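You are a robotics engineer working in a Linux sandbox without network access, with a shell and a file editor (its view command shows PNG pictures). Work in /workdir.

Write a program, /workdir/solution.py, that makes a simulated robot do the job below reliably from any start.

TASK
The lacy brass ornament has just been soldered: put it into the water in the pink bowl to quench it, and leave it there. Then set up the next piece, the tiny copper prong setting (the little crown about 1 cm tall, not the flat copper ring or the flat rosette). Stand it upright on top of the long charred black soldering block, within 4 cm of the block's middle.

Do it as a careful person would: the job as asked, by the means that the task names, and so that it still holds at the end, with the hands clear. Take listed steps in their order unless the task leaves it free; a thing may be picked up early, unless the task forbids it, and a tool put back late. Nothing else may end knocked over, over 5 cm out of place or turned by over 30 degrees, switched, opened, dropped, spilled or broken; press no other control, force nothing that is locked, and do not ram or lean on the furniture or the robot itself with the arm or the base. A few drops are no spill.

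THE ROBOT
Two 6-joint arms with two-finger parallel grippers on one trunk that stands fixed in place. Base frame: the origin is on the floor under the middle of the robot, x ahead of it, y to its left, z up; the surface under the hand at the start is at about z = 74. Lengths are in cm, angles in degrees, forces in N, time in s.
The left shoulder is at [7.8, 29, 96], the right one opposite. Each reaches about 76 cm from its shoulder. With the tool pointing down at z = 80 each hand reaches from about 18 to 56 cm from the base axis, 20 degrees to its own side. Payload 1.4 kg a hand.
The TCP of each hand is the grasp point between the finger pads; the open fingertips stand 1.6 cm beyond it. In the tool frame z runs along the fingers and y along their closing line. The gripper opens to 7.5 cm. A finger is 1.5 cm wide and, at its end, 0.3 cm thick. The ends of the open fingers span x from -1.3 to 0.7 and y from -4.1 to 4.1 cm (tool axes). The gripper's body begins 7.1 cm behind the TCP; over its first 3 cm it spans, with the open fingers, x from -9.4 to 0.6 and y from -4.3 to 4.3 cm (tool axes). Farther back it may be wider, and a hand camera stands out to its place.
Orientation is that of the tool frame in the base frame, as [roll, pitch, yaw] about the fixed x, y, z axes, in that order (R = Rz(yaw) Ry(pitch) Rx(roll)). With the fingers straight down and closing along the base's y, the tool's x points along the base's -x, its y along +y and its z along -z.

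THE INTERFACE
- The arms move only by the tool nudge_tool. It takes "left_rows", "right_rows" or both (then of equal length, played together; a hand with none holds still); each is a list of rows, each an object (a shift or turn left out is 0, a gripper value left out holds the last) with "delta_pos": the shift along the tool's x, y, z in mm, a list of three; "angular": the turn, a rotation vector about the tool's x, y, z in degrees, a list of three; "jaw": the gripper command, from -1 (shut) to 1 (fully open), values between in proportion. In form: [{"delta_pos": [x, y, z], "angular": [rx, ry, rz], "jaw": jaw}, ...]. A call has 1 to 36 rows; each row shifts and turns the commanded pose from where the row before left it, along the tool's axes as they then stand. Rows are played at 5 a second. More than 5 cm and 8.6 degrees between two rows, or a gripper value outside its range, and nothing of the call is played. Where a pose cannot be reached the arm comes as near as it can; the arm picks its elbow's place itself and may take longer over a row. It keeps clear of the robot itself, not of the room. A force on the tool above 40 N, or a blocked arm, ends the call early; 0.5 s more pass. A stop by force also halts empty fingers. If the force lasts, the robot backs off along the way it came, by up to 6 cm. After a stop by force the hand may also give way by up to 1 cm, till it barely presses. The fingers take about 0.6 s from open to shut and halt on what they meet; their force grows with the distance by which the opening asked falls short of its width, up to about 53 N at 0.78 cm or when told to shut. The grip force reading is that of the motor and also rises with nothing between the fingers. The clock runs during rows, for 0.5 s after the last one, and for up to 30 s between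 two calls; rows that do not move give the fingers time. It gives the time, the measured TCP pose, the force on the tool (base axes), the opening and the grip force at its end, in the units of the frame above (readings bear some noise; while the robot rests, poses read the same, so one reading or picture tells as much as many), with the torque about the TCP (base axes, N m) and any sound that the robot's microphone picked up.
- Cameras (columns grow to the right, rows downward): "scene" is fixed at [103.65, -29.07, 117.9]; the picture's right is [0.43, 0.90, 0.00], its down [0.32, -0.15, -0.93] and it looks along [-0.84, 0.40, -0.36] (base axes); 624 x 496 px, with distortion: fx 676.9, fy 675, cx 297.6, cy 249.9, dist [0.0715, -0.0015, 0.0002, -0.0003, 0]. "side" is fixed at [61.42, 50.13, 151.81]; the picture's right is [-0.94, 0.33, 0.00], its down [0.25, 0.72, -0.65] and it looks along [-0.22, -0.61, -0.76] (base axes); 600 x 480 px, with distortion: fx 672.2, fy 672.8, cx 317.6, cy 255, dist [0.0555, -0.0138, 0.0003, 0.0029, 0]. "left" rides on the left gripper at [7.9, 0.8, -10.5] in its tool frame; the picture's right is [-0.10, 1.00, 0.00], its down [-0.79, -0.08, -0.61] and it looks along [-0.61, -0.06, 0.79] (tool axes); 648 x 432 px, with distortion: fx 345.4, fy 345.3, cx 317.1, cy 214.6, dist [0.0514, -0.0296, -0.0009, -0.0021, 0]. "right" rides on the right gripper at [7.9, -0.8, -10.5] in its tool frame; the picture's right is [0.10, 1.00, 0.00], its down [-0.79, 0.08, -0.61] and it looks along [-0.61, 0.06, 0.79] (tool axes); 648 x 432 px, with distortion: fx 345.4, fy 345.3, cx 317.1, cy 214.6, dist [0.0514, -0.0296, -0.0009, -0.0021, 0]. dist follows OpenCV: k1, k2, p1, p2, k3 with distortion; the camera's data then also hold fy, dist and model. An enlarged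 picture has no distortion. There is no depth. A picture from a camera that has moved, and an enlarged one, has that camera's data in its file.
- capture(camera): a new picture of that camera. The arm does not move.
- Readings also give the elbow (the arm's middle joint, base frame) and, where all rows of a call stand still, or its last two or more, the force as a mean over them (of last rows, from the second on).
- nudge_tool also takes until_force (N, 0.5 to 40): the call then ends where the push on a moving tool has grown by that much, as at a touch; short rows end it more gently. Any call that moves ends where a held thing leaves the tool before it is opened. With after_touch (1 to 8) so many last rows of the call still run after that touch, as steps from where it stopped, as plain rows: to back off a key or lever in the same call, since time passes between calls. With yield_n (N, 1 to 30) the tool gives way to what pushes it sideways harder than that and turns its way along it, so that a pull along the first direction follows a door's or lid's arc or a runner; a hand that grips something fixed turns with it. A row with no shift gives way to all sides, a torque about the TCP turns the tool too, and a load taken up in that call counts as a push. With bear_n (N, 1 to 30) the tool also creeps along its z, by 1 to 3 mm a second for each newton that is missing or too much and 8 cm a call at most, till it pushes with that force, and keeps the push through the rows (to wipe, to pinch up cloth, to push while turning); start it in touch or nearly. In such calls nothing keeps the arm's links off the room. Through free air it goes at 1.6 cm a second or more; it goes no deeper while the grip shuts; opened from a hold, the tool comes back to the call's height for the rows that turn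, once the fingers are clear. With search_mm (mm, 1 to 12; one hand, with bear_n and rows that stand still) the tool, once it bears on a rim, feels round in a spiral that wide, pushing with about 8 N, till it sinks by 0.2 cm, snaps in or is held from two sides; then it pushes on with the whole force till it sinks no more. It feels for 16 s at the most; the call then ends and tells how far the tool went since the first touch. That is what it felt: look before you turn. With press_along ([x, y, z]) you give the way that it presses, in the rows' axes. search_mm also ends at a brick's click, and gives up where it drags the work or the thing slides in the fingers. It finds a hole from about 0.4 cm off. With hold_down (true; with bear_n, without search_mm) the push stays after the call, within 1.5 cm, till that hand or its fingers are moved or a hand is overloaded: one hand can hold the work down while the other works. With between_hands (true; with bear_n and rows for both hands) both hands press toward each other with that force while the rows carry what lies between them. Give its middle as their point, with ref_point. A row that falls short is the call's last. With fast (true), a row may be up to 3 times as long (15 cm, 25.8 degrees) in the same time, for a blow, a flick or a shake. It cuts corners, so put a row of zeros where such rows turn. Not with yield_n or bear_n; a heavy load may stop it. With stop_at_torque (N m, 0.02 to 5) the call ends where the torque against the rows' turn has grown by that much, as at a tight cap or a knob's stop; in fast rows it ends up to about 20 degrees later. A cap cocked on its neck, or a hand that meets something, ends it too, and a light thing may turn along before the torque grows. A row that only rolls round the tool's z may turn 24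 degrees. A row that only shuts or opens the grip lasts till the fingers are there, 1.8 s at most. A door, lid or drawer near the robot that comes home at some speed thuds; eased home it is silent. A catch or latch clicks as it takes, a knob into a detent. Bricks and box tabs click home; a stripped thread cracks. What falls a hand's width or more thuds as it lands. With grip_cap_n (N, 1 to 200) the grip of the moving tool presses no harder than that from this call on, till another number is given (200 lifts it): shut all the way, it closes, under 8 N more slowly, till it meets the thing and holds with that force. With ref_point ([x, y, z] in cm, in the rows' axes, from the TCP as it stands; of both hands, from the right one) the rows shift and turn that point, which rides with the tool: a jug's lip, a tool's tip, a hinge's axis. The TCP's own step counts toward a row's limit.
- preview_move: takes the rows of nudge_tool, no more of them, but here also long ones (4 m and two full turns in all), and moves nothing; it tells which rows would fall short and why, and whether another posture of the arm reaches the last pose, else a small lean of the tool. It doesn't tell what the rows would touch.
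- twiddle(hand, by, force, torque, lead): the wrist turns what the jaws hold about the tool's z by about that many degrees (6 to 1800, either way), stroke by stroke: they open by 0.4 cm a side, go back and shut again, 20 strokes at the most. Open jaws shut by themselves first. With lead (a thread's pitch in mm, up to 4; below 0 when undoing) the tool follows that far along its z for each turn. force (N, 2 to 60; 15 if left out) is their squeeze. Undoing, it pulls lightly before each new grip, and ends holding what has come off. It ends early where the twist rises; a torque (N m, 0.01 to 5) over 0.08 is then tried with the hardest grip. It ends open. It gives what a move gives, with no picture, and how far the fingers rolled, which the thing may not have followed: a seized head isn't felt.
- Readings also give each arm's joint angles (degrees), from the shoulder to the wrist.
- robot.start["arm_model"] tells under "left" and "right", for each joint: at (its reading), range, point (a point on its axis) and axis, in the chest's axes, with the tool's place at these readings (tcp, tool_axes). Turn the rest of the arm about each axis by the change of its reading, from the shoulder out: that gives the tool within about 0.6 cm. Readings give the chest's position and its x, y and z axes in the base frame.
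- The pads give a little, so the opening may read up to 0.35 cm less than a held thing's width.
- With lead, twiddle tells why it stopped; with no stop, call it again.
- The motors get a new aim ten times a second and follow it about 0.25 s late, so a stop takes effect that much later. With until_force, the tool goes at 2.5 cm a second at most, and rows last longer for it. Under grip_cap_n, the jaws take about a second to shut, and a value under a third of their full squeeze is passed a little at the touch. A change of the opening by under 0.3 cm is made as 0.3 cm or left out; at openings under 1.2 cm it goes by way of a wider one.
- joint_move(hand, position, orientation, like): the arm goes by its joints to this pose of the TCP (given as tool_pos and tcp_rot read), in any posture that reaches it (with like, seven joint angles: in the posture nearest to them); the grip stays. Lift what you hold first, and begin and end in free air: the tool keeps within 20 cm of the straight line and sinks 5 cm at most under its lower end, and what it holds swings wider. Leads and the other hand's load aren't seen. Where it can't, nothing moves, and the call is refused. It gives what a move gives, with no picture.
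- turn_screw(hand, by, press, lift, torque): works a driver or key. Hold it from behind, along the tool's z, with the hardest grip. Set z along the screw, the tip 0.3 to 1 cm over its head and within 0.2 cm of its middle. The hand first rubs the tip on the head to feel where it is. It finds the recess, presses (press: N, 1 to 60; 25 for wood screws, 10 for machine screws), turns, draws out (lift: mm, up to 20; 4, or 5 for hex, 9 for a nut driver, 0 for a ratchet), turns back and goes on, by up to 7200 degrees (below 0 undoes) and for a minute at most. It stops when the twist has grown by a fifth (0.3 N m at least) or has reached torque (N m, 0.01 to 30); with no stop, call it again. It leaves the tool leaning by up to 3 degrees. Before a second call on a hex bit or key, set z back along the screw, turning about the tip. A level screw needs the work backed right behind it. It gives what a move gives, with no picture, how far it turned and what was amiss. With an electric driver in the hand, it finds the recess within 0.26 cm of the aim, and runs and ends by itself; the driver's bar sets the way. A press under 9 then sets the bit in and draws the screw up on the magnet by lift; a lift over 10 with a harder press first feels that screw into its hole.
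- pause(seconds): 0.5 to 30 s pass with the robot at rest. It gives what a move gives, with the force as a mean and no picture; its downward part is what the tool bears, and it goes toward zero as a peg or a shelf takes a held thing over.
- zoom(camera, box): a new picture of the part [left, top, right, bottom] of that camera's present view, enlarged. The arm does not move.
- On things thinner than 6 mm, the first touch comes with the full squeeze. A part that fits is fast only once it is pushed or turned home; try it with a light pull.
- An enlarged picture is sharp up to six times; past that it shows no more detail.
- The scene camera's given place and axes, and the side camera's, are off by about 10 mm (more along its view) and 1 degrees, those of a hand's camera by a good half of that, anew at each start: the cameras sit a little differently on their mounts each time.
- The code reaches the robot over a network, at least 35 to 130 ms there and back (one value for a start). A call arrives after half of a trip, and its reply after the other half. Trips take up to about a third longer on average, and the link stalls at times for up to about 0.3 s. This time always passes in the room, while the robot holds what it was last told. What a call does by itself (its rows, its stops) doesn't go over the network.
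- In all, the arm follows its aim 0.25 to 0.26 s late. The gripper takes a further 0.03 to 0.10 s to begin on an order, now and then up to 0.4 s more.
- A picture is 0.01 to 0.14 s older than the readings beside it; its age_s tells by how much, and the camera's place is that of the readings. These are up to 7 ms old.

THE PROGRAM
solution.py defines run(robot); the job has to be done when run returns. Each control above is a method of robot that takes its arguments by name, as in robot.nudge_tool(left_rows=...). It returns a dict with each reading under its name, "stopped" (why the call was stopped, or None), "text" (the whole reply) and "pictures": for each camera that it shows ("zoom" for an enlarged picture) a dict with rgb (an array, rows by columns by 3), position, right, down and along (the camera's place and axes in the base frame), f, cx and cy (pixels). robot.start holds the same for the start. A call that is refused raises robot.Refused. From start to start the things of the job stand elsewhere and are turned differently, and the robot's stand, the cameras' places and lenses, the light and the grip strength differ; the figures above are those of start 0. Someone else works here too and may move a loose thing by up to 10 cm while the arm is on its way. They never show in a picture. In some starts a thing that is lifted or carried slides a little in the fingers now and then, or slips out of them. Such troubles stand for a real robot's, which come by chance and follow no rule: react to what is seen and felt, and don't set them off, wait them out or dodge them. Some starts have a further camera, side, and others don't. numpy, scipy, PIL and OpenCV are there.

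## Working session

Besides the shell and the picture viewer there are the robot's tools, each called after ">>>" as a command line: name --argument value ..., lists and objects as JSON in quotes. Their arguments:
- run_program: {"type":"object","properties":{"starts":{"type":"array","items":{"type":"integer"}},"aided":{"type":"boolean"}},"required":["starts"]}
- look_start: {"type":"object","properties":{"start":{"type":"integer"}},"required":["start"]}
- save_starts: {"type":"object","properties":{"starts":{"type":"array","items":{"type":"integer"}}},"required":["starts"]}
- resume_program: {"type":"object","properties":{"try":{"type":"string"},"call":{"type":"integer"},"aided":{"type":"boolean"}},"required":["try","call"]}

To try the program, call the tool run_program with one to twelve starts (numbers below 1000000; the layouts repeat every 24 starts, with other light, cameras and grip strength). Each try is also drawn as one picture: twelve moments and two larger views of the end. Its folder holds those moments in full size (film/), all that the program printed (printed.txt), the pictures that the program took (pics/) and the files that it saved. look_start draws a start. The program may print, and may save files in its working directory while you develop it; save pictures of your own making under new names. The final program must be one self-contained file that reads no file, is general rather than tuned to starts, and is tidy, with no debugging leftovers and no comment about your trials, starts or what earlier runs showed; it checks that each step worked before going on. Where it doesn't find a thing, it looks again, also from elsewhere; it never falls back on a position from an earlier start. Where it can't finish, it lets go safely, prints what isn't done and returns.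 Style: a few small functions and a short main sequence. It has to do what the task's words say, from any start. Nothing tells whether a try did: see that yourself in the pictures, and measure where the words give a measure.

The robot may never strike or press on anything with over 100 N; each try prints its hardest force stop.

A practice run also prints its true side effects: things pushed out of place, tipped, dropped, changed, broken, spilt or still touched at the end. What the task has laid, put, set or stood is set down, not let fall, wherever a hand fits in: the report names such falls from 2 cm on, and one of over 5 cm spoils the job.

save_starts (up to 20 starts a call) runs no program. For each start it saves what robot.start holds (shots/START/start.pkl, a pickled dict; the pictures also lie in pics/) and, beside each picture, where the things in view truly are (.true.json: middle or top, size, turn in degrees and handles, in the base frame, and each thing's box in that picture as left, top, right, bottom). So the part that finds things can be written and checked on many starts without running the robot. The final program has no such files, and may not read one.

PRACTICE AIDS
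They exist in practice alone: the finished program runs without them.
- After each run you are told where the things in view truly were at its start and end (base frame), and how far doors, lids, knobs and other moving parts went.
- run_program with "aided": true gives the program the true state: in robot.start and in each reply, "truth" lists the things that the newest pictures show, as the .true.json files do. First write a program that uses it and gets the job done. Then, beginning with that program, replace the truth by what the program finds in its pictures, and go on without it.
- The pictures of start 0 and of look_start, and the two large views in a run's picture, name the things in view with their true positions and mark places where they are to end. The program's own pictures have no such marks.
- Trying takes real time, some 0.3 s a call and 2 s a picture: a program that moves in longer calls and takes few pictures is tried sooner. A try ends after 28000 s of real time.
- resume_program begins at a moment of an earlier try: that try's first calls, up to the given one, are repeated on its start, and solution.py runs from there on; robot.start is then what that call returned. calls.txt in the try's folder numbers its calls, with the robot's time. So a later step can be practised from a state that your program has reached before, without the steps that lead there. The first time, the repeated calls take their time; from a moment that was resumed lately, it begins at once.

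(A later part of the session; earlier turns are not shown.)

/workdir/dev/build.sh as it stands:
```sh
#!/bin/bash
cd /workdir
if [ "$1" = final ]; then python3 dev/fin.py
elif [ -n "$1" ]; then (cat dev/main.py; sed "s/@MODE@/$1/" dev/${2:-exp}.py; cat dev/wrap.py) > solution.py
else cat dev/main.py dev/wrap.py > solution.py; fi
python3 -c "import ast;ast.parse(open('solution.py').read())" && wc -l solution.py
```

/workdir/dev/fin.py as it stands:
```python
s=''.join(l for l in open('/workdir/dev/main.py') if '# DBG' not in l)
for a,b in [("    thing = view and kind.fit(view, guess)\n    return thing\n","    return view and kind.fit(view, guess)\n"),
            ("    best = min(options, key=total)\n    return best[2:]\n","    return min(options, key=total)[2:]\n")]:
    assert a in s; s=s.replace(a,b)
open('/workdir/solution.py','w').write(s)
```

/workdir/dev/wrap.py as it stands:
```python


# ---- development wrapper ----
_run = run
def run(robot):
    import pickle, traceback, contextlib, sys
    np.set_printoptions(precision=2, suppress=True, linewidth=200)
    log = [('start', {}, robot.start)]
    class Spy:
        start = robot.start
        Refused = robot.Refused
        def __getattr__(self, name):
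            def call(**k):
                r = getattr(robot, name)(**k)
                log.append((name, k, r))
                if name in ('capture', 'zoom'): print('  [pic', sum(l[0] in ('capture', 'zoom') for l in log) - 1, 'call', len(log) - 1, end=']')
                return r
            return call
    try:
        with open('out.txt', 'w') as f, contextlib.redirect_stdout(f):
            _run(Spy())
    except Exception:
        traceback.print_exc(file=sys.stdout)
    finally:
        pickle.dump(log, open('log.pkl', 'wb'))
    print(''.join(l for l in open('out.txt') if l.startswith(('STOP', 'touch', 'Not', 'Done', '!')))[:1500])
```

```bash
cd /workdir; dev/build.sh final; cmp solution.py dev/final_v4.py && echo "restored: same as the version of the last 12 tries"; python3 -c "import solution; print(solution.run)"; rm -rf __pycache__; grep -c -i -E "DBG|truth|pickle|imwrite" solution.py; grep -n "print(" solution.py
```

```text
896 solution.py
restored: same as the version of the last 12 tries
<function run at 0x7fcb458fbe20>
0
889:        print(f"Not done: the ornament is not quenched ({trouble}), so the crown is not set up either.")
894:        print(f"Not done: the ornament is quenched, but the crown is not set up ({trouble}).")
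896:    print("Done: the ornament lies in the water and the crown stands on the block.")
```

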